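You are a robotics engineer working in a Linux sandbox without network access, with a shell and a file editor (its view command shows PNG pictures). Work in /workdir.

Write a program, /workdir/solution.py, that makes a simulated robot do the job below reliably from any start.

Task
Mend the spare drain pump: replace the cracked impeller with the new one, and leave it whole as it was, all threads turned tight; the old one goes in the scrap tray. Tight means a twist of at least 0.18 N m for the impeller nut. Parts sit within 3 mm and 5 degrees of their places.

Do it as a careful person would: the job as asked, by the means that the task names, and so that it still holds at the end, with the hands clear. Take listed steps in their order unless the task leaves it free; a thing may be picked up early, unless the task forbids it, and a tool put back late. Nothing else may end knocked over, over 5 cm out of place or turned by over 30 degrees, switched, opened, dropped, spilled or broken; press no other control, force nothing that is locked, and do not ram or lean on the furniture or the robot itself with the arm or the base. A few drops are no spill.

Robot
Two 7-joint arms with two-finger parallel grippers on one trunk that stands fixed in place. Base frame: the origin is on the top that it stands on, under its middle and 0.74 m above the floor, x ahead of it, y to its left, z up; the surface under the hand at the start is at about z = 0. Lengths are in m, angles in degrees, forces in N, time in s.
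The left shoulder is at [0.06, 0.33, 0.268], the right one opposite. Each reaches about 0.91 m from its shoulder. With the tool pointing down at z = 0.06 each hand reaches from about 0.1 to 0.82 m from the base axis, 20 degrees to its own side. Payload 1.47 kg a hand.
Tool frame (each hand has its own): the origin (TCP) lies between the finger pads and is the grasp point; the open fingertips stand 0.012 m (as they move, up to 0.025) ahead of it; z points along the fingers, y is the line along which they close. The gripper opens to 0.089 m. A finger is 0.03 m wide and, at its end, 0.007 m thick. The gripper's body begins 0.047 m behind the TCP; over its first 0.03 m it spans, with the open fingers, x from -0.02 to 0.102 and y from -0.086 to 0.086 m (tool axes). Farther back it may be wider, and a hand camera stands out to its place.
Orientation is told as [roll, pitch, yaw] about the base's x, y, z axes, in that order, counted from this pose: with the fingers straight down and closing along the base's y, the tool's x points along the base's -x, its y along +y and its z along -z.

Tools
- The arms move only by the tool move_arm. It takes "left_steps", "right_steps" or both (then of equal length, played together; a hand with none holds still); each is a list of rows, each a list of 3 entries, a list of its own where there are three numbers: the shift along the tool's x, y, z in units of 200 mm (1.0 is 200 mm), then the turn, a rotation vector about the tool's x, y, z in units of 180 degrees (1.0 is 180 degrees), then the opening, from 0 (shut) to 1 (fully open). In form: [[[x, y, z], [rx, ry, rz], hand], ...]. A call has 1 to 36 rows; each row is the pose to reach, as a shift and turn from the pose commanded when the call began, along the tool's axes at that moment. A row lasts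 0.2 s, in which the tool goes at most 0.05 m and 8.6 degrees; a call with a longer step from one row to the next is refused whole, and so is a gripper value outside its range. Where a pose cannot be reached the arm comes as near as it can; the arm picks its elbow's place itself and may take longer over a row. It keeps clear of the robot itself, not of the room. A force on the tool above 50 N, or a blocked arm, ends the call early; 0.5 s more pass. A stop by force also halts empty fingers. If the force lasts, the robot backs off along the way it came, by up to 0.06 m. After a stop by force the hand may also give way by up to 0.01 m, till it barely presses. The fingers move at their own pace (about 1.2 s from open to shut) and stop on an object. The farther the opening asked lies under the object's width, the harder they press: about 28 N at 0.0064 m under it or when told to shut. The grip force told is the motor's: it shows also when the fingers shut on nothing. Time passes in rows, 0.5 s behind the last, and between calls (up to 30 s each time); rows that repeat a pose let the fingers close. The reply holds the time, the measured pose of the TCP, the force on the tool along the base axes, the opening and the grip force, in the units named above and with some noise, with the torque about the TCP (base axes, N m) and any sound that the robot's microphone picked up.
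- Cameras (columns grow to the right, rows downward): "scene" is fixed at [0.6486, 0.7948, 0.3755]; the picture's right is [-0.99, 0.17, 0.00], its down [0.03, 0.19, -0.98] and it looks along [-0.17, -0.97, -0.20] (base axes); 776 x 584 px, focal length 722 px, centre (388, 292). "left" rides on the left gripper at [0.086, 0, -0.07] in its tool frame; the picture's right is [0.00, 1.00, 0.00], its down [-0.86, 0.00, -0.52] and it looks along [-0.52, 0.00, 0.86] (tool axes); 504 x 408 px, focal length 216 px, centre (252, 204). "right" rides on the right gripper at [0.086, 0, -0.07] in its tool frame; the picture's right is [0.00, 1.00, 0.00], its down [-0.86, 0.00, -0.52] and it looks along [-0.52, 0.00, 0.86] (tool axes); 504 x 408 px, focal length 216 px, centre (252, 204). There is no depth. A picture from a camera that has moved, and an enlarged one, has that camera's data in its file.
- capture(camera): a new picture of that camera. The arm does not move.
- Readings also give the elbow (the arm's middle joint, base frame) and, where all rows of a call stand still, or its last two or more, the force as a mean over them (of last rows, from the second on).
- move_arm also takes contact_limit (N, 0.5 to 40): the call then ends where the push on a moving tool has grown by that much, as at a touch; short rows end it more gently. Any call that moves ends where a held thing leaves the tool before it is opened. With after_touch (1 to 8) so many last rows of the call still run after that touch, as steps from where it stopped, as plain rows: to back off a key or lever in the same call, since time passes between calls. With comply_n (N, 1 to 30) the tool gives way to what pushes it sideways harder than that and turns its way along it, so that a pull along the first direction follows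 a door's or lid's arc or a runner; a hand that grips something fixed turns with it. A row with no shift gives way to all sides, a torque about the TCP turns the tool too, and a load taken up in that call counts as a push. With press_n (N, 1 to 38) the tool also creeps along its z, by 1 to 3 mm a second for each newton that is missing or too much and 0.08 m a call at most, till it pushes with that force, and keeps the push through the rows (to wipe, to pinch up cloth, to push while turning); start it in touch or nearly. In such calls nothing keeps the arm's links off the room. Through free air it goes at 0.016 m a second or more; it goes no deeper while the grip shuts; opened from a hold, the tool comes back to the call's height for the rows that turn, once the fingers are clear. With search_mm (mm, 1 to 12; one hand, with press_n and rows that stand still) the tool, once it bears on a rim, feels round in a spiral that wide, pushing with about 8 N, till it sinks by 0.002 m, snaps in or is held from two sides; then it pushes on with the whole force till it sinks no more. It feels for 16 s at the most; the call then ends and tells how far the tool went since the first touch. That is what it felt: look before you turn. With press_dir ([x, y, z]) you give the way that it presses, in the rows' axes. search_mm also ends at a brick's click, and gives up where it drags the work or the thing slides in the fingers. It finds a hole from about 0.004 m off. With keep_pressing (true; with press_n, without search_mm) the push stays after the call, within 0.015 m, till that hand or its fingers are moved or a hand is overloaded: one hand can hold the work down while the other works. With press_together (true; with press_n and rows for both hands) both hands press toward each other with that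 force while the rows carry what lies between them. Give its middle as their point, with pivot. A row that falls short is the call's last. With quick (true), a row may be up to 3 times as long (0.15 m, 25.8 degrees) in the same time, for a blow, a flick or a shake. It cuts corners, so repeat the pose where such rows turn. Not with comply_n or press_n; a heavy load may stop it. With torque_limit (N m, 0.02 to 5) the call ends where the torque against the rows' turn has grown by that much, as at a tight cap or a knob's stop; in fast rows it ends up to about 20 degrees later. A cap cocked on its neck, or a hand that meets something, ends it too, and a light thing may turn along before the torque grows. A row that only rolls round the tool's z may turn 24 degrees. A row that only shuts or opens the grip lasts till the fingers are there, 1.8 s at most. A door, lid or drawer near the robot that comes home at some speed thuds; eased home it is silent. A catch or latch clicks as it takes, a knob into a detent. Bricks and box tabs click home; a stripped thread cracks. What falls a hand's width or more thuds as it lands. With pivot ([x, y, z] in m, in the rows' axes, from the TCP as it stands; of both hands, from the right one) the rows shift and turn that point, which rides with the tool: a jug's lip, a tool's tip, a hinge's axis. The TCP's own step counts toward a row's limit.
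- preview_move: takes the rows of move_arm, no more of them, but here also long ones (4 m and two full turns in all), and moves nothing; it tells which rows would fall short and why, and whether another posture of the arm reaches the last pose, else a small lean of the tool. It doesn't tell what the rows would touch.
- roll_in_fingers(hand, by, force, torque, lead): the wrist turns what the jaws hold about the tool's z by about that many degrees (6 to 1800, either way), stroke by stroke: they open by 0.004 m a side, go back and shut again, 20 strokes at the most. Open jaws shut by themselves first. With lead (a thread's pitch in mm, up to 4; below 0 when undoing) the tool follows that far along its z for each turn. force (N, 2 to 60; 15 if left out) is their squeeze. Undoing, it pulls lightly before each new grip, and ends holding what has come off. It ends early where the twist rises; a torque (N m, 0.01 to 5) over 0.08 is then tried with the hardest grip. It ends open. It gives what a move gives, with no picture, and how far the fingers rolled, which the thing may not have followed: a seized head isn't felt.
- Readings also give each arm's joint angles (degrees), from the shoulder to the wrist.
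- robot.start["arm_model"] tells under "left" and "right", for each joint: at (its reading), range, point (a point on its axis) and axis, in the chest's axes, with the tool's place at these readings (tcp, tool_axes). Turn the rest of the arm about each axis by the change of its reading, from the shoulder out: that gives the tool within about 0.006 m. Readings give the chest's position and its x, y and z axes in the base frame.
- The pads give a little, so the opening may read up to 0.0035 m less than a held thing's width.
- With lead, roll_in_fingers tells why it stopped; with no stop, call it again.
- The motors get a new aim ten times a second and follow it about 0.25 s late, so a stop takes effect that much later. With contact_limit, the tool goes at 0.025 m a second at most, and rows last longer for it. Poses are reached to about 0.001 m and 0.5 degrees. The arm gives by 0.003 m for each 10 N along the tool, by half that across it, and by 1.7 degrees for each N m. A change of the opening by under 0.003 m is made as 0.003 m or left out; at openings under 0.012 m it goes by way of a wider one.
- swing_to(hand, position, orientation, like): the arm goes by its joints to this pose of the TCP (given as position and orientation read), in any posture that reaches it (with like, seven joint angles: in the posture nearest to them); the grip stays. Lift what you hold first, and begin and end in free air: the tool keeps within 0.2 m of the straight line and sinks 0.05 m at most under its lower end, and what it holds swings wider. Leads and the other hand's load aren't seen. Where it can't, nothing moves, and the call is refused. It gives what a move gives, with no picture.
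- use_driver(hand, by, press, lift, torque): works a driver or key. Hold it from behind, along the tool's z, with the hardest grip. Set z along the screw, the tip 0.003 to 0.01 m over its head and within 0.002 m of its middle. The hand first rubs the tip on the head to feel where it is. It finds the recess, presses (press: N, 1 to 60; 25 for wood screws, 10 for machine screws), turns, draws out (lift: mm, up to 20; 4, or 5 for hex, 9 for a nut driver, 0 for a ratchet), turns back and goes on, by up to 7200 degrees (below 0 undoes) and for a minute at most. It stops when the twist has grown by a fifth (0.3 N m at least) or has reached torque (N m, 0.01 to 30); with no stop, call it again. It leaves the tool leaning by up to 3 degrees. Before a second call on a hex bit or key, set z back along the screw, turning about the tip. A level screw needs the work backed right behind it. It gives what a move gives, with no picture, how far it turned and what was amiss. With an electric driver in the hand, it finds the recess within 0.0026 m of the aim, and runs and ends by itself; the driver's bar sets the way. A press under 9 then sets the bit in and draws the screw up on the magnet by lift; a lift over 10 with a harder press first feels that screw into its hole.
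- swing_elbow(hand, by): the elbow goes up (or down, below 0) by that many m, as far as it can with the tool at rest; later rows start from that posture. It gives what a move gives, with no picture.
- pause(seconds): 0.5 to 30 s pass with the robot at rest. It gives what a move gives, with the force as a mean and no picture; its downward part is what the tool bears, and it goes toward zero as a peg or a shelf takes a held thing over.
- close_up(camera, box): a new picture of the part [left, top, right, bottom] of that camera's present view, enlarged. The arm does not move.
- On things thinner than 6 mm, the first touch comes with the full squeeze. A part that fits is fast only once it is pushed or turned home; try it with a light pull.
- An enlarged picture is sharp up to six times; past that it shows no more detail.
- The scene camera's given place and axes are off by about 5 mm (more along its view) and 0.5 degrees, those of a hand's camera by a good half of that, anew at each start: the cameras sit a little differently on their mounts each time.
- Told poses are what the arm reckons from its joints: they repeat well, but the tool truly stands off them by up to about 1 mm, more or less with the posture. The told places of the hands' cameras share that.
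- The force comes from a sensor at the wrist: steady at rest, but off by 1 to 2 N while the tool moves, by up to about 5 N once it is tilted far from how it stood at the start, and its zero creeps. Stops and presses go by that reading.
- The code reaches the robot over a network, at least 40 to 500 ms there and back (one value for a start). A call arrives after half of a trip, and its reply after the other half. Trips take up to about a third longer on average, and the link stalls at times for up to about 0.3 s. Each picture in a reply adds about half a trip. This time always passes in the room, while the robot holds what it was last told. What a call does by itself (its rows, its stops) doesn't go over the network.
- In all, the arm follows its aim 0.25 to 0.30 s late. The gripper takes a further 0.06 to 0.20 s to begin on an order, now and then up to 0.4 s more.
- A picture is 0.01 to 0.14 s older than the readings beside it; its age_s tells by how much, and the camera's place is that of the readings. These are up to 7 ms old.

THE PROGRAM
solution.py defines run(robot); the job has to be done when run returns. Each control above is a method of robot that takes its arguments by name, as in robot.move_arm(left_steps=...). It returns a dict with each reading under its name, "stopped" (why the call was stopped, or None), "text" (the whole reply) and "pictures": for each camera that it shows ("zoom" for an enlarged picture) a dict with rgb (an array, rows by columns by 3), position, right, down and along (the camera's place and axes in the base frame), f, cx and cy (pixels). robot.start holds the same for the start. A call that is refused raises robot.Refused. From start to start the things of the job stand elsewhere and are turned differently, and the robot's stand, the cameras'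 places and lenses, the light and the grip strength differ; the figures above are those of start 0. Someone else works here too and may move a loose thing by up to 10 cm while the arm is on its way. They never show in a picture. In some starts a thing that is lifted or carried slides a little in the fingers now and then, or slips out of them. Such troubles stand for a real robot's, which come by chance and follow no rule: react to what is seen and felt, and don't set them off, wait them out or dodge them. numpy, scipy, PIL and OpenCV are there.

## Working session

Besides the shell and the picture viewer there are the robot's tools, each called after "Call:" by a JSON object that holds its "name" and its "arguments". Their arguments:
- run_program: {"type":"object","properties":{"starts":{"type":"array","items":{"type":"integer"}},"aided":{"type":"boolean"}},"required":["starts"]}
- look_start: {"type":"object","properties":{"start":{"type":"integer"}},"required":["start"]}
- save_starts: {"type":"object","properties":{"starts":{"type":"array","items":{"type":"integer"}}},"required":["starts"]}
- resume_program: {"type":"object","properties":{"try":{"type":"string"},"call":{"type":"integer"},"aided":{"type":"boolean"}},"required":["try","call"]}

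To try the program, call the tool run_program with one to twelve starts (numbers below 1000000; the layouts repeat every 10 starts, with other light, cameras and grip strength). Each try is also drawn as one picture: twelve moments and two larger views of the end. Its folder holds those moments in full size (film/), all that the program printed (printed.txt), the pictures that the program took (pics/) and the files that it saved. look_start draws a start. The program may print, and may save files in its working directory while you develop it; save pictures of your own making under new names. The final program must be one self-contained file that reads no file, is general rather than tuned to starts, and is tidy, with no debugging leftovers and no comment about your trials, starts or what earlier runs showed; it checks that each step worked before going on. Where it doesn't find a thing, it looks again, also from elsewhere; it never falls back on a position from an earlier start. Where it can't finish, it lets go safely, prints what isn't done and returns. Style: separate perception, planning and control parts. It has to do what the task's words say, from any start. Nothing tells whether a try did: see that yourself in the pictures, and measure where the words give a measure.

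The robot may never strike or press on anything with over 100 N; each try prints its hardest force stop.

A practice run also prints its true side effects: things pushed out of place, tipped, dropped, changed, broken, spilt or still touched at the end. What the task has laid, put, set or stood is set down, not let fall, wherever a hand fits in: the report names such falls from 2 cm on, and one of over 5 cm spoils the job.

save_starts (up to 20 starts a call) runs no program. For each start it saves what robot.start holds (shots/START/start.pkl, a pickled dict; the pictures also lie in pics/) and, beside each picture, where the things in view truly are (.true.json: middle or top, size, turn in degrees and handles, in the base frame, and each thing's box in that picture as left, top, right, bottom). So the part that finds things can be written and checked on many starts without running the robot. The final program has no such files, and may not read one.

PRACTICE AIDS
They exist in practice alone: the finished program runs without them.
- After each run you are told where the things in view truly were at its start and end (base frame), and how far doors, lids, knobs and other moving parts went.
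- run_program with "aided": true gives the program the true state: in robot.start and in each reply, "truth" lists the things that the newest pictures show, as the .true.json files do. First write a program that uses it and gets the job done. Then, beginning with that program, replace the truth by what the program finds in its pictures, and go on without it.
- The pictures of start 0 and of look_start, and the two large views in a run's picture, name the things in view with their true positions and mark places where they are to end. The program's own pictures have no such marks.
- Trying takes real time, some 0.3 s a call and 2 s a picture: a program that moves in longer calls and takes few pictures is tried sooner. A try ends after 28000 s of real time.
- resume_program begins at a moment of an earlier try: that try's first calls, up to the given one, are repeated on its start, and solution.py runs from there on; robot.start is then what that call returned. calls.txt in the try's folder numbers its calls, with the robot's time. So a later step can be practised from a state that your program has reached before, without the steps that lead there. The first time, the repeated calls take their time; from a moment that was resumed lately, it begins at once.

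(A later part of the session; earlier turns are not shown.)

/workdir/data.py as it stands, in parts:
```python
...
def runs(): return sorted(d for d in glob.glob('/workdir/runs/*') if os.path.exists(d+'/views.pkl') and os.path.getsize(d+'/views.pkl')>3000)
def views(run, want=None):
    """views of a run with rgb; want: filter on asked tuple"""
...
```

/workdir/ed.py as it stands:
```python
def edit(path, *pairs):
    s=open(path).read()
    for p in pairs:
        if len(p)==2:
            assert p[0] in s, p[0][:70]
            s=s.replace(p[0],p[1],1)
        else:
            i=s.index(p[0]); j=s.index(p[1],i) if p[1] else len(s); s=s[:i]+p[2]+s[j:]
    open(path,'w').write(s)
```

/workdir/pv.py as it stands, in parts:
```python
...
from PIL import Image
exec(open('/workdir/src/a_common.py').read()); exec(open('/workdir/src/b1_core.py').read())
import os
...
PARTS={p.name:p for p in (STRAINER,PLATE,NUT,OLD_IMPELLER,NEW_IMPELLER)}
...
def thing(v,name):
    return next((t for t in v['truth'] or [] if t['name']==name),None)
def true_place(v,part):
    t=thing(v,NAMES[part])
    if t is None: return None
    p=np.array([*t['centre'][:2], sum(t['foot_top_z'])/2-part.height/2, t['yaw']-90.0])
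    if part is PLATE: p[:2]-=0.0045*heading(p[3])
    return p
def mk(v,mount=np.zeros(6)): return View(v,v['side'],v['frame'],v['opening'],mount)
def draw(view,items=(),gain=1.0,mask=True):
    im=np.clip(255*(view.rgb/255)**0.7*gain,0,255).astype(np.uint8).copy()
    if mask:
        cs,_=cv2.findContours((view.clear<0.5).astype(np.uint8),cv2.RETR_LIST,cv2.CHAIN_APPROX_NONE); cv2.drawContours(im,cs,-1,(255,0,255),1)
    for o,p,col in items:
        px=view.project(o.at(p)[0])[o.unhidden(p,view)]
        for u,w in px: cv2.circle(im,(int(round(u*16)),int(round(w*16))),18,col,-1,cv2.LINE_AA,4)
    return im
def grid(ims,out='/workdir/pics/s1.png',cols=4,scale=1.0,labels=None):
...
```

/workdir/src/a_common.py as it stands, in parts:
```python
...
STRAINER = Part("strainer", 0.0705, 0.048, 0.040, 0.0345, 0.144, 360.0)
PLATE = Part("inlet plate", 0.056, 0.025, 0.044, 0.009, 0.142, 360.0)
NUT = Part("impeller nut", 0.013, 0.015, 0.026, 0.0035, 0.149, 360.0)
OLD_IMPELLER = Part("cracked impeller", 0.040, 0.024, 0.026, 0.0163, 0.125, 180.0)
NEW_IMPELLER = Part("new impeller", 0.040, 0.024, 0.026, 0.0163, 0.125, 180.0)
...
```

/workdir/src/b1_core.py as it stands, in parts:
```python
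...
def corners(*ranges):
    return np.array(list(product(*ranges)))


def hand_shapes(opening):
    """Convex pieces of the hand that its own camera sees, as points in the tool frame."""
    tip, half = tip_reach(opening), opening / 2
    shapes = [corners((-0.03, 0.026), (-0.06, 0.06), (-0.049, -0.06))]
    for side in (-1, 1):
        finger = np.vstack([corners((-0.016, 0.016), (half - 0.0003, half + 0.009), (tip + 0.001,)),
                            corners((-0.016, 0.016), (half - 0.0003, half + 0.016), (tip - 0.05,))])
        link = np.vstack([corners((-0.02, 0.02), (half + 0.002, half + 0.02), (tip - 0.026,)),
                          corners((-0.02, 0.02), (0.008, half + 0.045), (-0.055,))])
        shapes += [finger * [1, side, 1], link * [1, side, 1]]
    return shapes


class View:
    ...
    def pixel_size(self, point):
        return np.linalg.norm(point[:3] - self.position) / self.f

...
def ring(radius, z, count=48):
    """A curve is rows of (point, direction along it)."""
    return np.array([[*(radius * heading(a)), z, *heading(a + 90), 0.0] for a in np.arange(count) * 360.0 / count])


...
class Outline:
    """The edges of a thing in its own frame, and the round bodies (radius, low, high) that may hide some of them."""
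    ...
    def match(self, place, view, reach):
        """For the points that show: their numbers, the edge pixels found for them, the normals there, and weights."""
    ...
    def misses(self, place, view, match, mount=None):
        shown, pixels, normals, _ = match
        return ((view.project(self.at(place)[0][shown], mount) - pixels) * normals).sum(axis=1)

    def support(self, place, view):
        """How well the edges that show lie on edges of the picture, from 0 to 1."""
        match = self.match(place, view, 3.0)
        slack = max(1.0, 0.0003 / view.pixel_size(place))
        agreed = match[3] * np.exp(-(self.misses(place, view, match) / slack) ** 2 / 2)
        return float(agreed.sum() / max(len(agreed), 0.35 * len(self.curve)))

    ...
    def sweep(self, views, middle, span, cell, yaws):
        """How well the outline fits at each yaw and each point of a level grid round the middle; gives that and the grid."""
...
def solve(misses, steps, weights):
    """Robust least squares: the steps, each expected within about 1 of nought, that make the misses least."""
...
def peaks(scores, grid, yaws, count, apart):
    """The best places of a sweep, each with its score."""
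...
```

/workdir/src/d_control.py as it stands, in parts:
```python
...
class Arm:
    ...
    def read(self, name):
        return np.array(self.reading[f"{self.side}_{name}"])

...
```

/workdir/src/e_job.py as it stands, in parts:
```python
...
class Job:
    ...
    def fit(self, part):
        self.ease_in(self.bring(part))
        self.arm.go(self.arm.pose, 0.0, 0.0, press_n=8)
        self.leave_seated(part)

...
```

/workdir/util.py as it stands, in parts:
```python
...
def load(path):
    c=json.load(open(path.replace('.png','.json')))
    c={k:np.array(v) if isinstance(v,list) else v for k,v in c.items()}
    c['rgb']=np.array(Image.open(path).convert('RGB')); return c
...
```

View /workdir/pics/s1.png

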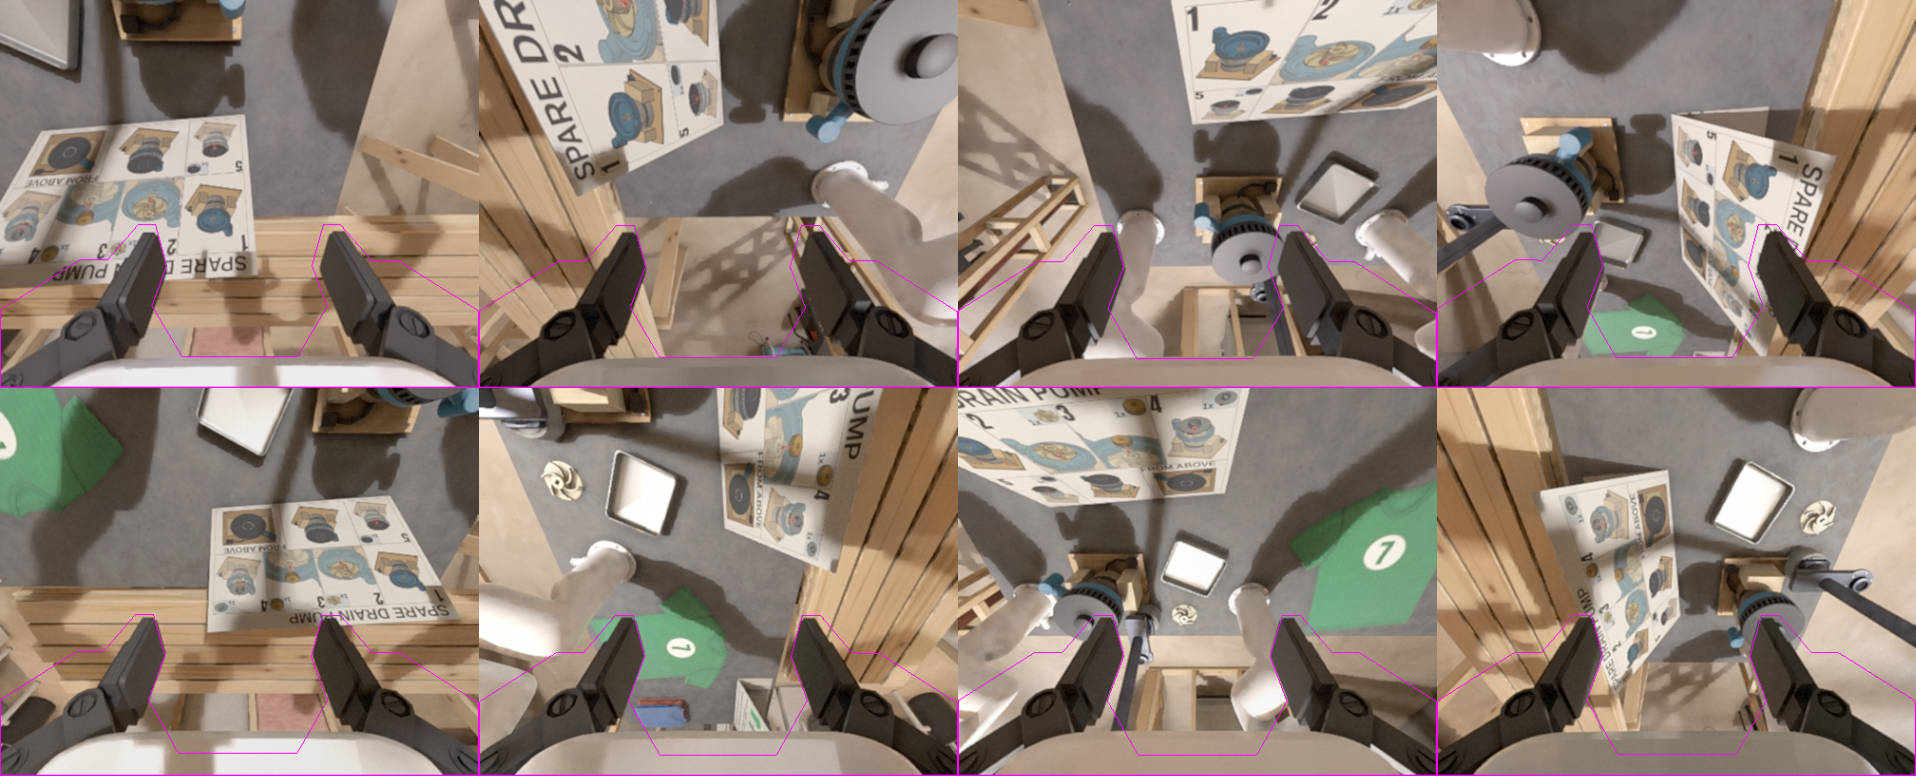

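```bash
cd /workdir && python3 - <<'E'
from ed import edit
edit('src/b1_core.py',('    shapes = [corners((-0.03, 0.026)','    return shapes','''    shapes = [corners((-0.03, 0.022), (-0.06, 0.06), (-0.049, -0.06))]
    for side in (-1, 1):
        finger = np.vstack([corners((-0.013, 0.013), (half + 0.0003, half + 0.008), (tip,)),
                            corners((-0.014, 0.014), (half + 0.0003, half + 0.013), (tip - 0.05,))])
        link = np.vstack([corners((-0.013, 0.013), (half + 0.002, half + 0.02), (tip - 0.036,)),
                          corners((-0.013, 0.013), (0.02 + half / 2, 0.036 + half), (-0.055,))])
        shapes += [finger * [1, side, 1], link * [1, side, 1]]
'''))
E
cat > t1.py <<'E'
from pv import *
R=data.runs()
V=data.views(R[-3])
ks=[8,9,12,13,15,16,19,20,22,23,25,26,28,29,30,33,37,38,39,42]
grid([draw(mk(V[k])) for k in ks],cols=5,scale=0.78,labels=[str(k) for k in ks])
E
python3 t1.py
```

```text
(no output)
```

View /workdir/pics/s1.png

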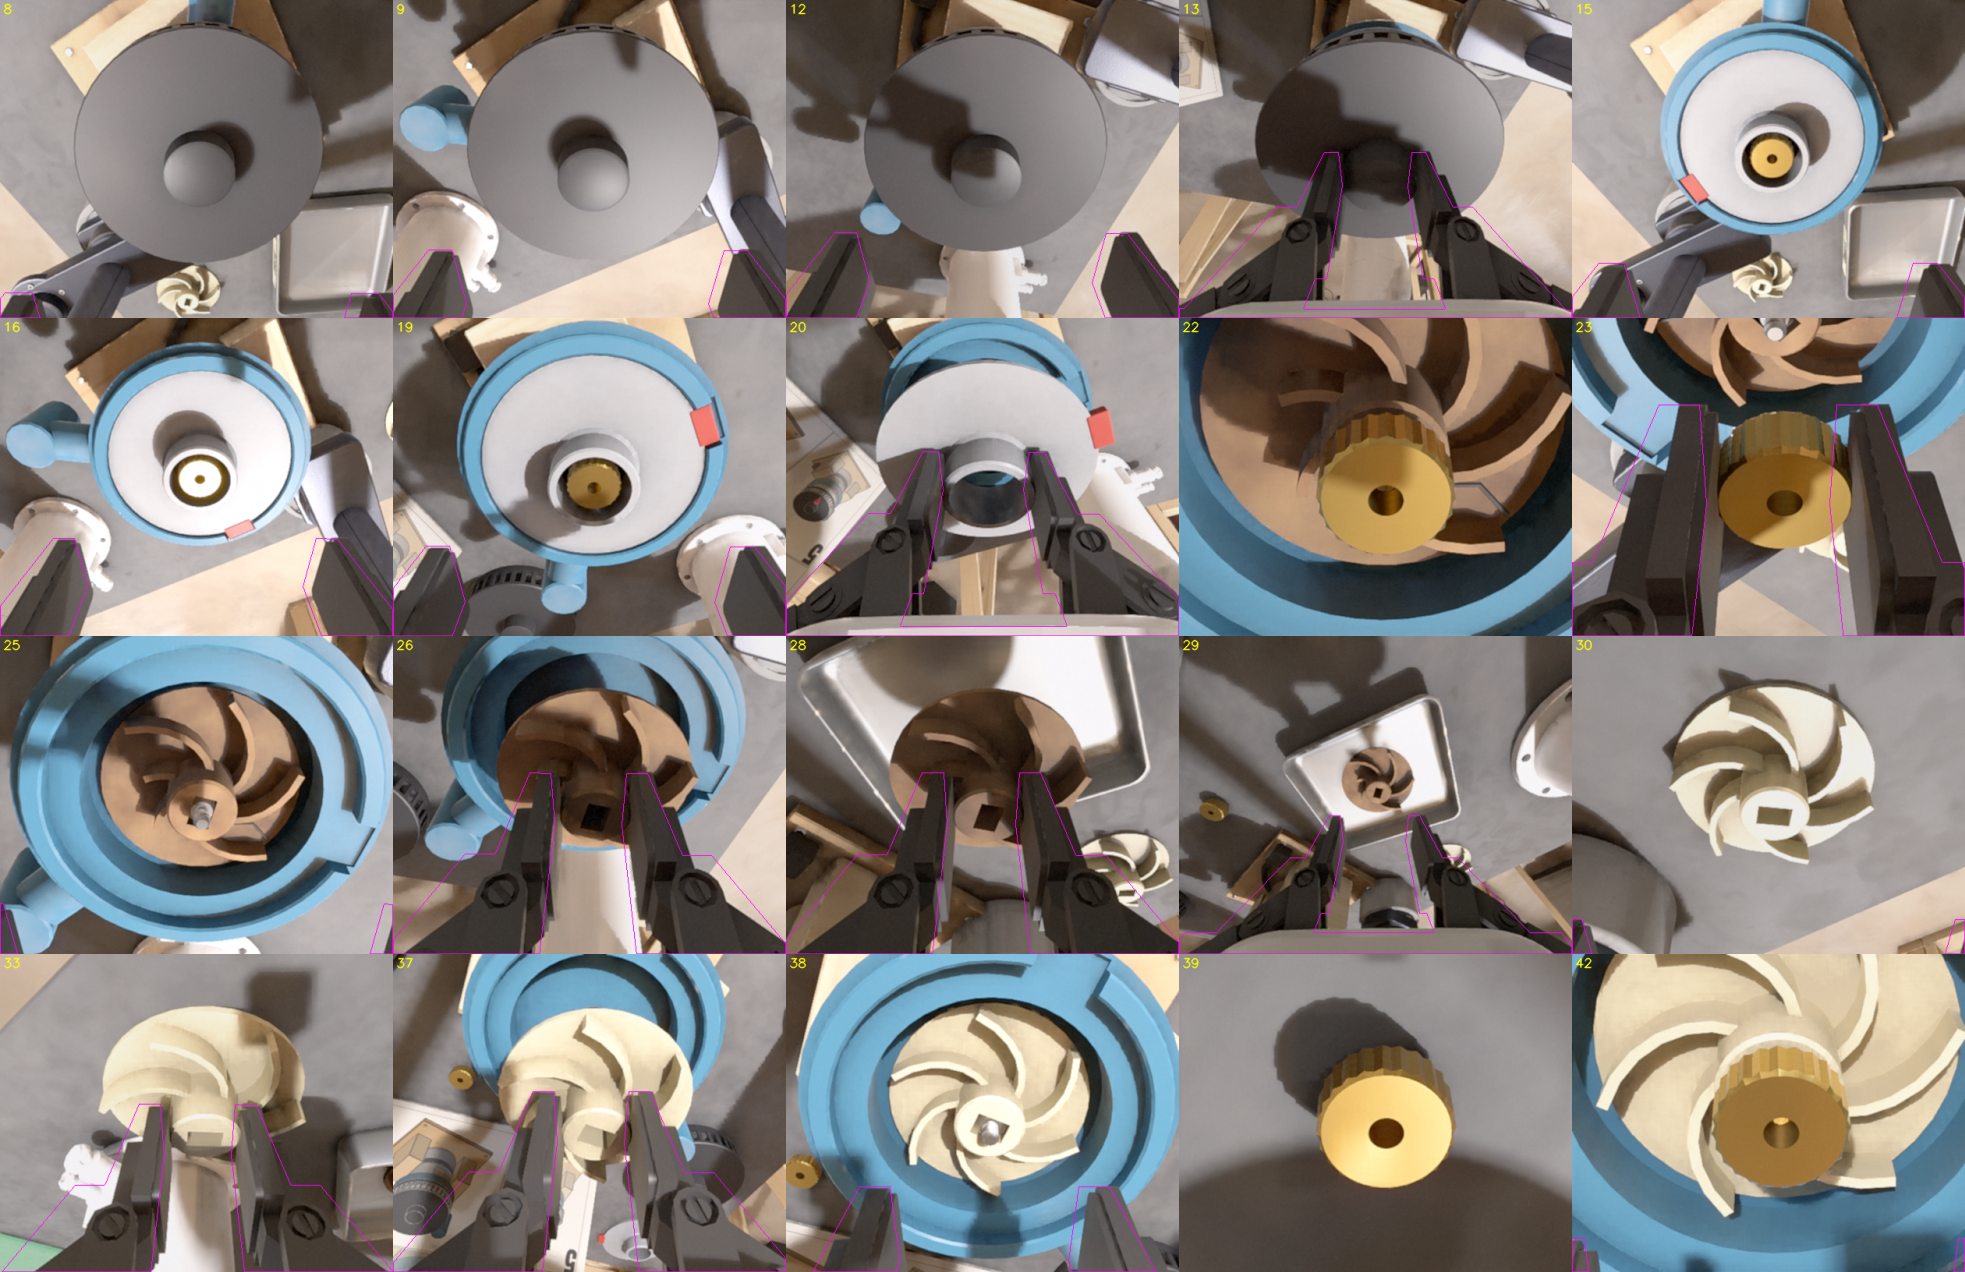

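```bash
cd /workdir && cat > t2.py <<'E'
from pv import *
import pickle
for r in data.runs():
    V=pickle.load(open(r+'/views.pkl','rb'))
    def first(name):
        return next((thing(v,name) for v in V if thing(v,name)),None)
    s,p,n,i,t,l=[first(k) for k in ('pump strainer','inlet plate','impeller nut','new impeller','scrap tray','drain pump leaflet')]
    print(r[-11:].rjust(12),s['centre'],s['foot_top_z'],s['yaw'],'|',p['yaw'],'|',i['foot_top_z'],t['foot_top_z'],t.get('size'),l['centre'],l.get('size'),l['yaw'])
print(sorted({t['name'] for v in V for t in v['truth'] or []}))
print(l,t)
E
python3 t2.py
```

```text
 /017_start0 [0.42, -0.13, 0.168] [0.144, 0.192] 90.0 | 90.0 | [0.0, 0.024] [0.0, 0.028] [0.15, 0.13, 0.028] [0.177, 0.009, 0.133] [0.42, 0.193, 0.265] 90.0
 /017_start3 [0.13, 0.08, 0.168] [0.144, 0.192] -90.0 | -90.0 | [0.0, 0.024] [0.0, 0.028] [0.15, 0.13, 0.028] [0.438, -0.05, 0.133] [0.42, 0.193, 0.265] -101.0
 /017_start5 [0.13, 0.08, 0.168] [0.144, 0.192] -90.0 | -90.0 | [0.0, 0.024] [0.0, 0.028] [0.15, 0.13, 0.028] [0.424, -0.006, 0.133] [0.42, 0.193, 0.265] -83.0
 /017_start8 [0.13, 0.03, 0.168] [0.144, 0.192] -90.0 | -90.0 | [0.0, 0.024] [0.0, 0.028] [0.15, 0.13, 0.028] [0.476, -0.176, 0.133] [0.42, 0.193, 0.265] -93.0
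 /019_start0 [0.42, -0.13, 0.168] [0.144, 0.192] 90.0 | 90.0 | [0.0, 0.024] [0.0, 0.028] [0.15, 0.13, 0.028] [0.177, 0.009, 0.133] [0.42, 0.193, 0.265] 90.0
 /019_start1 [0.13, 0.08, 0.168] [0.144, 0.192] -90.0 | -90.0 | [0.0, 0.024] [0.0, 0.028] [0.15, 0.13, 0.028] [0.452, -0.12, 0.133] [0.42, 0.193, 0.265] -97.0
 /019_start2 [0.13, 0.08, 0.168] [0.144, 0.192] -90.0 | -90.0 | [0.0, 0.024] [0.0, 0.028] [0.15, 0.13, 0.028] [0.452, -0.015, 0.133] [0.42, 0.193, 0.265] -86.0
 /019_start3 [0.13, 0.08, 0.168] [0.144, 0.192] -90.0 | -90.0 | [0.0, 0.024] [0.0, 0.028] [0.15, 0.13, 0.028] [0.438, -0.05, 0.133] [0.42, 0.193, 0.265] -101.0
 /019_start4 [0.13, 0.03, 0.168] [0.144, 0.192] -90.0 | -90.0 | [0.0, 0.024] [0.0, 0.028] [0.15, 0.13, 0.028] [0.433, -0.209, 0.133] [0.42, 0.193, 0.265] -85.0
 /019_start5 [0.13, 0.08, 0.168] [0.144, 0.192] -90.0 | -90.0 | [0.0, 0.024] [0.0, 0.028] [0.15, 0.13, 0.028] [0.424, -0.006, 0.133] [0.42, 0.193, 0.265] -83.0
 /019_start6 [0.13, 0.08, 0.168] [0.144, 0.192] -90.0 | -90.0 | [0.0, 0.024] [0.0, 0.028] [0.15, 0.13, 0.028] [0.436, -0.176, 0.133] [0.42, 0.193, 0.265] -99.0
 /019_start7 [0.13, 0.08, 0.168] [0.144, 0.192] -90.0 | -90.0 | [0.0, 0.024] [0.0, 0.028] [0.15, 0.13, 0.028] [0.438, -0.146, 0.133] [0.42, 0.193, 0.265] -80.0
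 /019_start8 [0.13, 0.03, 0.168] [0.144, 0.192] -90.0 | -90.0 | [0.0, 0.024] [0.0, 0.028] [0.15, 0.13, 0.028] [0.476, -0.176, 0.133] [0.42, 0.193, 0.265] -93.0
 /019_start9 [0.13, 0.08, 0.168] [0.144, 0.192] -90.0 | -90.0 | [0.0, 0.024] [0.0, 0.028] [0.15, 0.13, 0.028] [0.409, -0.08, 0.133] [0.42, 0.193, 0.265] -98.0
 022_start10 [0.42, -0.13, 0.168] [0.144, 0.192] 90.0 | 90.0 | [0.0, 0.024] [0.0, 0.028] [0.15, 0.13, 0.028] [0.177, 0.009, 0.133] [0.42, 0.193, 0.265] 90.0
 022_start11 [0.13, 0.08, 0.168] [0.144, 0.192] -90.0 | -90.0 | [0.0, 0.024] [0.0, 0.028] [0.15, 0.13, 0.028] [0.452, -0.12, 0.133] [0.42, 0.193, 0.265] -97.0
 023_start22 [0.13, 0.08, 0.168] [0.144, 0.192] -90.0 | -90.0 | [0.0, 0.024] [0.0, 0.028] [0.15, 0.13, 0.028] [0.452, -0.015, 0.133] [0.42, 0.193, 0.265] -86.0
 023_start24 [0.13, 0.03, 0.168] [0.144, 0.192] -90.0 | -90.0 | [0.0, 0.024] [0.0, 0.028] [0.15, 0.13, 0.028] [0.433, -0.209, 0.133] [0.42, 0.193, 0.265] -85.0
 023_start25 [0.13, 0.08, 0.168] [0.144, 0.192] -90.0 | -90.0 | [0.0, 0.024] [0.0, 0.028] [0.15, 0.13, 0.028] [0.424, -0.006, 0.133] [0.42, 0.193, 0.265] -83.0
 023_start26 [0.13, 0.08, 0.168] [0.144, 0.192] -90.0 | -90.0 | [0.0, 0.024] [0.0, 0.028] [0.15, 0.13, 0.028] [0.436, -0.176, 0.133] [0.42, 0.193, 0.265] -99.0
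 023_start27 [0.13, 0.08, 0.168] [0.144, 0.192] -90.0 | -90.0 | [0.0, 0.024] [0.0, 0.028] [0.15, 0.13, 0.028] [0.438, -0.146, 0.133] [0.42, 0.193, 0.265] -80.0
 023_start28 [0.13, 0.03, 0.168] [0.144, 0.192] -90.0 | -90.0 | [0.0, 0.024] [0.0, 0.028] [0.15, 0.13, 0.028] [0.476, -0.176, 0.133] [0.42, 0.193, 0.265] -93.0
 023_start29 [0.13, 0.08, 0.168] [0.144, 0.192] -90.0 | -90.0 | [0.0, 0.024] [0.0, 0.028] [0.15, 0.13, 0.028] [0.409, -0.08, 0.133] [0.42, 0.193, 0.265] -98.0
 023_start30 [0.42, -0.13, 0.168] [0.144, 0.192] 90.0 | 90.0 | [0.0, 0.024] [0.0, 0.028] [0.15, 0.13, 0.028] [0.177, 0.009, 0.133] [0.42, 0.193, 0.265] 90.0
 023_start31 [0.13, 0.08, 0.168] [0.144, 0.192] -90.0 | -90.0 | [0.0, 0.024] [0.0, 0.028] [0.15, 0.13, 0.028] [0.452, -0.12, 0.133] [0.42, 0.193, 0.265] -97.0
 023_start32 [0.13, 0.08, 0.168] [0.144, 0.192] -90.0 | -90.0 | [0.0, 0.024] [0.0, 0.028] [0.15, 0.13, 0.028] [0.452, -0.015, 0.133] [0.42, 0.193, 0.265] -86.0
 023_start33 [0.13, 0.08, 0.168] [0.144, 0.192] -90.0 | -90.0 | [0.0, 0.024] [0.0, 0.028] [0.15, 0.13, 0.028] [0.438, -0.05, 0.133] [0.42, 0.193, 0.265] -101.0
 023_start34 [0.13, 0.03, 0.168] [0.144, 0.192] -90.0 | -90.0 | [0.0, 0.024] [0.0, 0.028] [0.15, 0.13, 0.028] [0.433, -0.209, 0.133] [0.42, 0.193, 0.265] -85.0
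['cracked impeller', 'drain pump leaflet', 'impeller nut', 'inlet plate', 'new impeller', 'pump strainer', 'scrap tray', 'scrap tray inside', 'wall stud']
{'name': 'drain pump leaflet', 'centre': [0.433, -0.209, 0.133], 'size': [0.42, 0.193, 0.265], 'yaw': -85.0, 'tilt': 0, 'foot_top_z': [0.0, 0.265]} {'name': 'scrap tray', 'centre': [0.205, -0.215, 0.014], 'size': [0.15, 0.13, 0.028], 'yaw': -105.0, 'tilt': 0, 'foot_top_z': [0.0, 0.028]}
```

```bash
cd /workdir && cat > cal.py <<'E'
from pv import *
import pickle,time
# rings: name -> [part, r, z, fixz]
G={'s_top':[STRAINER,0.0705,0.032,0],'s_knob':[STRAINER,0.020,0.048,1],
   'p_out':[PLATE,0.056,0.006,0],'p_col':[PLATE,0.022,0.025,1],'p_bore':[PLATE,0.018,0.025,1],
   'n_top':[NUT,0.0128,0.015,1],'n_hole':[NUT,0.0035,0.015,1],
   'i_hub':[NEW_IMPELLER,0.013,0.024,1],'i_disc':[NEW_IMPELLER,0.040,0.003,0]}
BOD={STRAINER:[(0.0705,0,0.032),(0.02,0,0.048)],PLATE:[(0.022,0,0.025)],NUT:[],NEW_IMPELLER:[(0.013,0,0.024)]}
items=[]
R=data.runs()
for ri,r in enumerate(R):
    for v in data.views(r,lambda a:a[0] in('sight','measure')):
        a=v['asked'][0]; part=PARTS[a[1]]; p=true_place(v,part)
        if p is None or abs(p[2]-part.seat)>0.0007 or part is OLD_IMPELLER: continue
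        if a[0]=='measure' and part in (STRAINER,PLATE): continue
        s=true_place(data.pickle.load(open(r+'/views.pkl','rb'))[8],STRAINER)
        p[:2]=np.round(s[:2],2); p[2]=part.seat
        items.append((ri,v,part,p))
print(len(items))
mounts=np.zeros((len(R),6)); names=list(G); NG=2*len(names)
sm=np.array([0.003]*3+[0.006]*3)
for it,reach in enumerate((0.005,0.003,0.002,0.001,0.0007,0.0007)):
    N=6*len(R)+NG; H=np.zeros((N,N)); g=np.zeros(N); res={k:[] for k in names}
    for ri,v,part,p in items:
        view=mk(v,mounts[ri]); rp=max(2,reach/view.pixel_size(p))
        if it<2 and part in (NUT,NEW_IMPELLER): continue
        for k,n in enumerate(names):
            pt,r,z,fx=G[n]
            if pt is not part or (it<2 and n in('p_col','p_bore')): continue
            o=Outline([ring(r,z)],BOD[part]); m=o.match(p,view,rp)
            if not len(m[0]): continue
            e=o.misses(p,view,m); J=[(o.misses(p,view,m,mounts[ri]+1e-5*u)-e)/1e-5 for u in np.eye(6)]
            J+=[(Outline([ring(r+1e-5,z)]).misses(p,view,m)-e)/1e-5,(Outline([ring(r,z+1e-5)]).misses(p,view,m)-e)/1e-5]
            J=np.array(J).T; sc=0.3*rp; w=m[3]/(1+(e/sc)**2)**2/sc**2
            idx=list(range(6*ri,6*ri+6))+[6*len(R)+2*k,6*len(R)+2*k+1]
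            H[np.ix_(idx,idx)]+=(J.T*w)@J; g[idx]+=(J.T*w)@e; res[n]+=list(np.abs(e)*view.pixel_size(p)*1000)
    pri=np.concatenate([np.tile(1/sm**2,len(R))]+[[1e14 if it<2 else 1e6,1e16 if G[n][3] or it<2 else 1e6] for n in names])
    x=-np.linalg.solve(H+np.diag(pri),g+pri*np.concatenate([mounts.ravel(),np.zeros(NG)]))
    mounts+=x[:-NG].reshape(-1,6)
    for k,n in enumerate(names): G[n][1]+=x[6*len(R)+2*k]; G[n][2]+=x[6*len(R)+2*k+1]
    print(it,{n:(round(G[n][1]*1000,2),round(G[n][2]*1000,2),round(float(np.median(res[n])),2) if res[n] else None) for n in names})
print(np.column_stack([mounts[:,:3]*1000,np.degrees(mounts[:,3:])]).round(2))
pickle.dump({os.path.basename(r):m for r,m in zip(R,mounts)},open('mounts.pkl','wb'))
E
time python3 cal.py | sed 's/np.float64//g'
```

```text
281
0 {'s_top': ((70.5), (32.0), 1.43), 's_knob': ((20.0), (48.0), 1.45), 'p_out': ((56.0), (6.0), 1.45), 'p_col': ((22.0), (25.0), None), 'p_bore': ((18.0), (25.0), None), 'n_top': ((12.8), (15.0), None), 'n_hole': ((3.5), (15.0), None), 'i_hub': ((13.0), (24.0), None), 'i_disc': ((40.0), (3.0), None)}
1 {'s_top': ((70.5), (32.0), 0.91), 's_knob': ((20.0), (48.0), 0.96), 'p_out': ((56.0), (6.0), 0.95), 'p_col': ((22.0), (25.0), None), 'p_bore': ((18.0), (25.0), None), 'n_top': ((12.8), (15.0), None), 'n_hole': ((3.5), (15.0), None), 'i_hub': ((13.0), (24.0), None), 'i_disc': ((40.0), (3.0), None)}
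2 {'s_top': ((70.52), (31.83), 0.66), 's_knob': ((19.95), (48.0), 0.68), 'p_out': ((56.07), (6.19), 0.65), 'p_col': ((21.96), (25.0), 0.73), 'p_bore': ((17.99), (25.0), 0.82), 'n_top': ((12.82), (15.0), 0.62), 'n_hole': ((3.44), (15.0), 0.62), 'i_hub': ((12.99), (24.0), 0.7), 'i_disc': ((40.03), (3.11), 0.68)}
3 {'s_top': ((70.52), (31.78), 0.48), 's_knob': ((19.94), (48.0), 0.51), 'p_out': ((56.08), (6.23), 0.54), 'p_col': ((21.94), (25.0), 0.54), 'p_bore': ((17.99), (25.0), 0.62), 'n_top': ((12.82), (15.0), 0.32), 'n_hole': ((3.42), (15.0), 0.29), 'i_hub': ((12.98), (24.0), 0.4), 'i_disc': ((40.03), (3.15), 0.5)}
4 {'s_top': ((70.52), (31.74), 0.48), 's_knob': ((19.92), (48.0), 0.51), 'p_out': ((56.09), (6.27), 0.54), 'p_col': ((21.93), (25.0), 0.54), 'p_bore': ((17.99), (25.0), 0.6), 'n_top': ((12.82), (15.0), 0.23), 'n_hole': ((3.41), (15.0), 0.21), 'i_hub': ((12.98), (24.0), 0.36), 'i_disc': ((40.04), (3.18), 0.46)}
5 {'s_top': ((70.52), (31.69), 0.48), 's_knob': ((19.91), (48.0), 0.52), 'p_out': ((56.11), (6.31), 0.54), 'p_col': ((21.92), (25.0), 0.53), 'p_bore': ((17.99), (25.0), 0.59), 'n_top': ((12.82), (15.0), 0.23), 'n_hole': ((3.41), (15.0), 0.21), 'i_hub': ((12.98), (24.0), 0.34), 'i_disc': ((40.05), (3.21), 0.45)}
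[[ 0.18  1.26 -1.41 -0.14  0.04  0.03]
 [-0.34 -0.02  0.38  0.06  0.25  0.13]
 [ 1.6   0.07  2.36  0.17  0.2   0.14]
 [-0.05  0.39  0.75 -0.1  -0.11 -0.07]
 [ 0.12 -0.06 -2.32  0.31  0.02  0.04]
 [-0.13  1.25  0.57 -0.64 -0.18 -0.12]
 [ 0.79 -0.49 -0.97  0.14  0.05  0.  ]
 [-0.34 -0.22  0.4   0.09  0.23  0.15]
 [-0.46  0.22  0.29 -0.06 -0.1  -0.08]
 [ 1.61  0.3   2.24  0.13  0.17  0.11]
 [-0.1   0.2   1.17 -0.32  0.08  0.06]
 [-0.23 -0.32 -0.5  -0.08  0.03  0.02]
 [ 0.05  0.39  0.8  -0.09 -0.14 -0.09]
 [-1.32  1.8  -0.56 -0.29 -0.23 -0.16]
 [-0.09 -0.01  0.42 -0.16 -0.27 -0.14]
 [ 1.02 -0.65  0.6   0.22  0.1   0.06]
 [ 0.15  0.59  0.81  0.06  0.04  0.03]
 [ 0.52 -0.52  1.52 -0.07  0.33  0.22]
 [-0.53 -0.73  2.16  0.04  0.21  0.12]
 [ 0.14  0.24 -0.44 -0.01  0.04 -0.03]
 [-1.39 -0.48  0.33  0.13 -0.19 -0.16]
 [-0.1   0.01  1.13 -0.16  0.2   0.12]
 [-0.27 -0.18 -0.99 -0.06 -0.05 -0.02]
 [-0.36  0.26  2.42 -0.33 -0.33 -0.21]
 [-0.09 -1.07 -0.97  0.32 -0.02  0.05]
 [-1.46 -1.14  0.78  0.25 -0.14 -0.08]
 [-1.29 -1.16  3.6   0.12 -0.08 -0.09]
 [-0.58 -1.23  1.65  0.14 -0.09 -0.03]]
real	0m12.915s
user	0m12.510s
sys	0m0.390s
```

```bash
cd /workdir && python3 - <<'E'
s=open('cal.py').read()
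s=s.replace("mounts=np.zeros((len(R),6))","mounts=np.zeros((len(R),9))").replace("sm=np.array([0.003]*3+[0.006]*3)","sm=np.array([0.003]*3+[0.006]*3+[0.001]*3)")
s=s.replace("6*len(R)","9*len(R)").replace("range(6*ri,6*ri+6)","range(9*ri,9*ri+9)").replace("reshape(-1,6)","reshape(-1,9)")
s=s.replace("view=mk(v,mounts[ri]);","p=p+[*mounts[ri,6:],0]; view=mk(v,mounts[ri,:6]);")
s=s.replace("J=[(o.misses(p,view,m,mounts[ri]+1e-5*u)-e)/1e-5 for u in np.eye(6)]","J=[(o.misses(p,view,m,mounts[ri,:6]+1e-5*u)-e)/1e-5 for u in np.eye(6)]+[(o.misses(p+1e-5*u,view,m)-e)/1e-5 for u in np.eye(4)[:3]]")
s=s.replace("(0.005,0.003,0.002,0.001,0.0007,0.0007)","(0.005,0.004,0.003,0.003,0.002,0.002,0.0015,0.001,0.001,0.0007,0.0007,0.0007,0.0007)")
s=s.replace("np.degrees(mounts[:,3:])]","np.degrees(mounts[:,3:6]),mounts[:,6:]*1000]").replace("    print(it,","    if it>10: print(it,")
open('cal.py','w').write(s)
E
time python3 cal.py | sed 's/np.float64//g'
```

```text
281
11 {'s_top': ((70.49), (28.63), 0.35), 's_knob': ((19.09), (48.0), 0.29), 'p_out': ((57.22), (5.93), 0.15), 'p_col': ((21.76), (25.0), 0.47), 'p_bore': ((17.72), (25.0), 0.31), 'n_top': ((12.68), (15.0), 0.19), 'n_hole': ((3.24), (15.0), 0.22), 'i_hub': ((12.94), (24.0), 0.27), 'i_disc': ((40.08), (3.7), 0.25)}
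12 {'s_top': ((70.47), (28.54), 0.36), 's_knob': ((19.08), (48.0), 0.29), 'p_out': ((57.21), (5.89), 0.15), 'p_col': ((21.78), (25.0), 0.47), 'p_bore': ((17.71), (25.0), 0.31), 'n_top': ((12.68), (15.0), 0.19), 'n_hole': ((3.24), (15.0), 0.21), 'i_hub': ((12.94), (24.0), 0.26), 'i_disc': ((40.06), (3.7), 0.24)}
[[ 0.15  0.92 -1.32  0.12  0.04 -0.02 -0.06 -0.55 -0.08]
 [-1.93  0.05  0.64  0.02  0.23  0.08  0.23  0.08  0.04]
 [ 0.93 -0.66  4.16  0.53 -0.13  0.01  0.4  -0.2   0.41]
 [-0.82  0.52  0.31 -0.08 -0.39 -0.24  0.31  0.17  0.01]
 [ 0.44  1.32 -1.81  0.06  0.13  0.04 -0.02 -0.68 -0.29]
 [-0.61  2.92  0.42 -1.27 -0.36 -0.2   0.2   0.06 -0.14]
 [ 0.52 -0.59 -1.71  0.15 -0.18 -0.07  0.15  0.45 -0.36]
 [-1.87 -0.14  0.33  0.08  0.2   0.08  0.04  0.11  0.03]
 [ 0.14  0.2   0.03 -0.02  0.05  0.04 -0.1  -0.14  0.04]
 [ 1.32  0.04  4.13  0.29 -0.03 -0.08  0.2  -0.21  0.17]
 [ 0.59 -0.65 -0.12 -0.4   0.45  0.28 -0.3   0.05  0.06]
 [-1.02 -0.86 -1.87 -0.23  0.02 -0.02  0.4  -0.31 -0.36]
 [-1.02  0.48  0.54 -0.05 -0.53 -0.32  0.46  0.24 -0.01]
 [-1.34  1.28 -2.17  0.26 -0.02 -0.16 -0.25 -0.32 -0.16]
 [ 0.71 -1.35  0.14  0.02 -0.42 -0.22 -0.01 -0.16  0.1 ]
 [ 1.7  -0.6   0.33  0.32  0.02 -0.04  0.53 -0.43  0.24]
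 [ 0.25  2.76  0.69 -0.27  0.08  0.07  0.25 -0.32 -0.12]
 [-1.9  -1.9   1.42  0.1  -0.09 -0.16 -0.08 -0.33  0.44]
 [-1.57 -1.56  3.4   0.16  0.33  0.16  0.44  0.29  0.18]
 [ 0.42  0.28 -0.18  0.05  0.   -0.15 -0.1   0.54  0.22]
 [-1.24  0.3   0.49 -0.03  0.09  0.04 -0.3   0.09  0.12]
 [-0.34  0.67  0.39 -0.38  0.28  0.14  0.02  0.   -0.02]
 [-0.23 -2.46 -2.65  0.25 -0.06 -0.05  0.13 -0.2  -0.01]
 [ 2.06 -0.49  4.22 -0.52 -0.19 -0.14 -0.16 -0.47  0.31]
 [ 1.5  -1.42 -2.01  0.14  0.41  0.06 -0.22 -0.32 -0.09]
 [-2.47 -0.29  0.44 -0.   -0.12 -0.23  0.16  0.09  0.44]
 [-1.34 -0.48  5.98 -0.08  0.02  0.04 -0.37 -0.11  0.43]
 [-0.86 -2.15  2.53  0.18  0.   -0.11 -0.17  0.65  0.41]]
real	0m25.228s
user	0m25.238s
sys	0m0.159s
```

```bash
cd /workdir && cat > t1.py <<'E'
from pv import *
import pickle
M=pickle.load(open('mounts.pkl','rb'))
ims=[]
for r in ('023_start32','019_start4'):
    V=data.views(r); m=M[r]
    for k,part,o in ((9,STRAINER,Outline([ring(0.0705,0.0285),ring(0.0191,0.048)])),(16,PLATE,Outline([ring(0.0572,0.0059),ring(0.0218,0.025),ring(0.0177,0.025)])),(22,NUT,Outline([ring(0.0127,0.015),ring(0.00324,0.015)]))):
        v=V[k]; p=true_place(v,part); p[:2]=np.round(p[:2],2); p[2]=part.seat; p[:3]+=m[6:]
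        ims.append(draw(mk(v,m[:6]),[(o,p,(0,255,0))]))
grid(ims,cols=3,scale=1.3)
E
python3 t1.py
```

```text
(no output)
```

View /workdir/pics/s1.png

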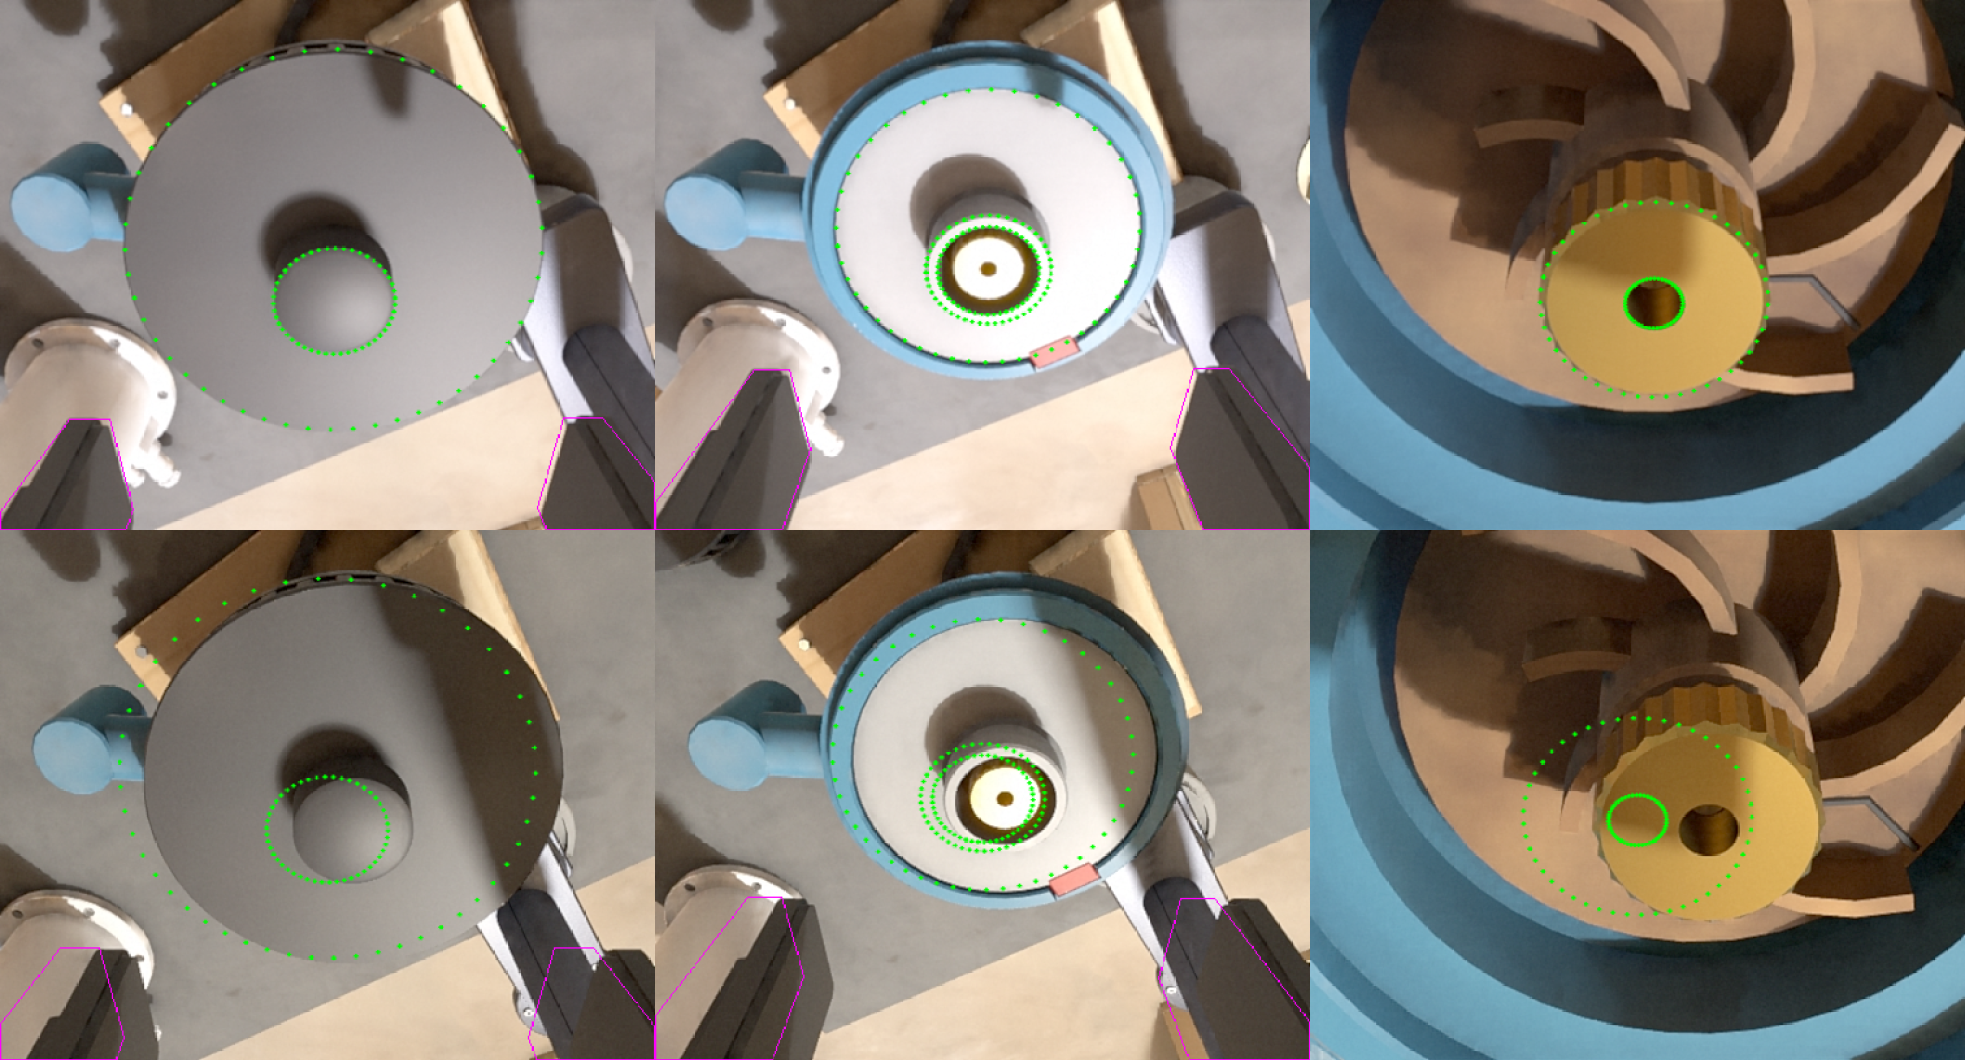

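```bash
cd /workdir && python3 - <<'E'
s=open('cal.py').read()
s=s.replace("sm=np.array([0.003]*3+[0.006]*3+[0.001]*3)","""sm=np.array([0.003]*3+[0.006]*3+[0.001]*3)
for ri in range(len(R)):
    rows=[]
    for rj,v,part,p in items:
        if rj!=ri or part not in (STRAINER,PLATE): continue
        view=mk(v); o=Outline([ring(r,z) for pt,r,z,_ in G.values() if pt is part],BOD[part])
        sc,gr=o.sweep([view],p,0.014,0.001,[0]); q=peaks(sc,gr,[0],1,0.01)[0][1]; q=o.fit([view],q,np.array([.002,.002,.004,0]))
        rows.append((o,p,view,o.match(q,view,3)))
    st=np.zeros(6)
    for sc in (20,6,2):
        st=solve(lambda st:np.concatenate([o.misses(p,view,m,st*sm[:6])/sc for o,p,view,m in rows]),st,np.concatenate([m[3] for *_,m in rows]))
    mounts[ri,:6]=st*sm[:6]
""").replace("(0.005,0.004,0.003,0.003,0.002,0.002,0.0015,0.001,0.001,0.0007,0.0007,0.0007,0.0007)","(0.003,0.002,0.002,0.002,0.002,0.0015,0.0015,0.001,0.001,0.0007,0.0007,0.0007,0.0007)")
open('cal.py','w').write(s)
E
time python3 cal.py | sed 's/np.float64//g'
```

```text
281
11 {'s_top': ((70.38), (30.79), None), 's_knob': ((19.5), (48.0), 0.49), 'p_out': ((56.45), (7.08), 0.43), 'p_col': ((21.63), (25.0), 0.47), 'p_bore': ((17.9), (25.0), 0.41), 'n_top': ((12.71), (15.0), 0.23), 'n_hole': ((3.29), (15.0), 0.18), 'i_hub': ((12.98), (24.0), 0.36), 'i_disc': ((40.28), (3.56), 0.36)}
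12 {'s_top': ((70.38), (30.79), None), 's_knob': ((19.48), (48.0), 0.49), 'p_out': ((56.52), (7.08), 0.42), 'p_col': ((21.62), (25.0), 0.46), 'p_bore': ((17.9), (25.0), 0.39), 'n_top': ((12.72), (15.0), 0.23), 'n_hole': ((3.3), (15.0), 0.18), 'i_hub': ((12.98), (24.0), 0.36), 'i_disc': ((40.32), (3.53), 0.34)}
[[ 0.42  0.74 -0.37  0.24  0.09  0.05 -0.28 -0.4  -0.08]
 [ 0.64 -0.14 -0.78  0.12  0.33  0.21  0.07 -0.09 -0.08]
 [ 1.12 -0.65  2.46  0.48 -0.05  0.05  0.45 -0.25  0.28]
 [-0.44 -0.14  0.34  0.07 -0.2  -0.12  0.05  0.18  0.02]
 [-0.33  1.05 -2.77  0.19  0.02 -0.   -0.08 -0.68 -0.33]
 [ 0.07  0.24  0.25 -0.22 -0.06 -0.01 -0.04 -0.03  0.02]
 [-0.39 -0.93 -0.81  0.28 -0.15 -0.1   0.12  0.1  -0.05]
 [-0.49  0.01 -0.14  0.07  0.   -0.01  0.1  -0.1  -0.01]
 [-0.42  0.24  0.25 -0.04 -0.11 -0.07 -0.06 -0.03  0.02]
 [ 1.54 -0.29  2.44  0.39  0.05 -0.03  0.27 -0.18  0.19]
 [-0.51 -0.24  0.53 -0.12  0.01 -0.    0.03 -0.06  0.1 ]
 [-0.45 -1.01  0.83  0.04  0.01 -0.01  0.23 -0.19  0.14]
 [-0.84  0.33  0.19 -0.01 -0.37 -0.25  0.37  0.25  0.03]
 [-1.33  1.42 -1.44 -0.11 -0.19 -0.08 -0.15 -0.14 -0.02]
 [ 1.75 -2.81 -1.11  0.36 -0.26 -0.1  -0.14  0.04  0.07]
 [ 1.62 -0.94 -1.2   0.36  0.01  0.08  0.52 -0.45  0.03]
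 [-0.05 -1.79 -0.56  0.67 -0.01  0.   -0.01  0.12  0.08]
 [-0.34 -0.6   2.17 -0.15  0.18  0.13  0.03 -0.26  0.28]
 [ 0.93  1.08  1.18 -0.4   0.53  0.37 -0.12 -0.12  0.08]
 [ 0.36  0.03 -1.7   0.09  0.01 -0.1  -0.05  0.5   0.12]
 [-1.41 -0.54 -0.01  0.18 -0.04 -0.04 -0.25  0.06  0.08]
 [ 1.01  0.48  0.24 -0.25  0.4   0.25 -0.03 -0.   -0.02]
 [-0.46  0.29 -0.63 -0.33 -0.11 -0.11  0.11 -0.12 -0.03]
 [ 2.81 -1.59  2.62 -0.29  0.01  0.1  -0.01 -0.46  0.27]
 [ 1.37 -1.57 -0.71  0.27  0.36  0.14 -0.27 -0.2  -0.03]
 [-1.8  -1.02  0.53  0.19 -0.05 -0.11  0.2   0.15  0.12]
 [-1.47 -0.74  4.32 -0.02 -0.02  0.03 -0.29 -0.15  0.46]
 [-0.16  0.11  2.93 -0.32  0.09  0.05 -0.12  0.44  0.29]]
real	0m33.849s
user	0m33.539s
sys	0m0.376s
```

```bash
cd /workdir && cat > t1.py <<'E'
from pv import *
ims=[]
V=data.views('019_start4')
for k in (8,9,15,16):
    v=V[k]; part=STRAINER if k<12 else PLATE
    o=Outline([ring(0.0705,0.032),ring(0.02,0.048)]) if k<12 else Outline([ring(0.056,0.006),ring(0.022,0.025),ring(0.018,0.025)])
    p=true_place(v,part); view=mk(v)
    sc,gr=o.sweep([view],p,0.014,0.001,[0]); pk=peaks(sc,gr,[0],2,0.004); q=pk[0][1]
    f=o.fit([view],q,np.array([.002,.002,.004,0]))
    print(p,pk,f,o.support(f,view))
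    ims+=[draw(view,[(o,f,(0,255,0))]),cv2.cvtColor(cv2.resize(np.clip(128+sc[0]*400,0,255).astype(np.uint8),(408,408)),cv2.COLOR_GRAY2RGB)]
grid(ims,cols=4,scale=0.8)
E
python3 t1.py
```

```text
[   0.13     0.03     0.144 -180.   ] [(0.6518110036849976, array([0.137, 0.025, 0.144, 0.   ])), (0.4027821123600006, array([0.139, 0.029, 0.144, 0.   ]))] [0.1375 0.0251 0.1433 0.    ] 0.46344319339902446
[   0.13     0.03     0.144 -180.   ] [(0.7342638373374939, array([0.125, 0.023, 0.144, 0.   ])), (0.35404038429260254, array([0.129, 0.022, 0.144, 0.   ]))] [0.1253 0.0229 0.1432 0.    ] 0.5046175772922254
[   0.1305    0.03      0.142  -180.    ] [(0.7401726245880127, array([0.1375, 0.025 , 0.142 , 0.    ])), (0.544067919254303, array([0.1385, 0.029 , 0.142 , 0.    ]))] [0.1367 0.0241 0.1405 0.    ] 0.5197095141907624
[   0.1305    0.03      0.142  -180.    ] [(0.6966056227684021, array([0.1255, 0.024 , 0.142 , 0.    ])), (0.5834856033325195, array([0.1255, 0.02  , 0.142 , 0.    ]))] [0.1248 0.0235 0.1414 0.    ] 0.5124552128150033
```

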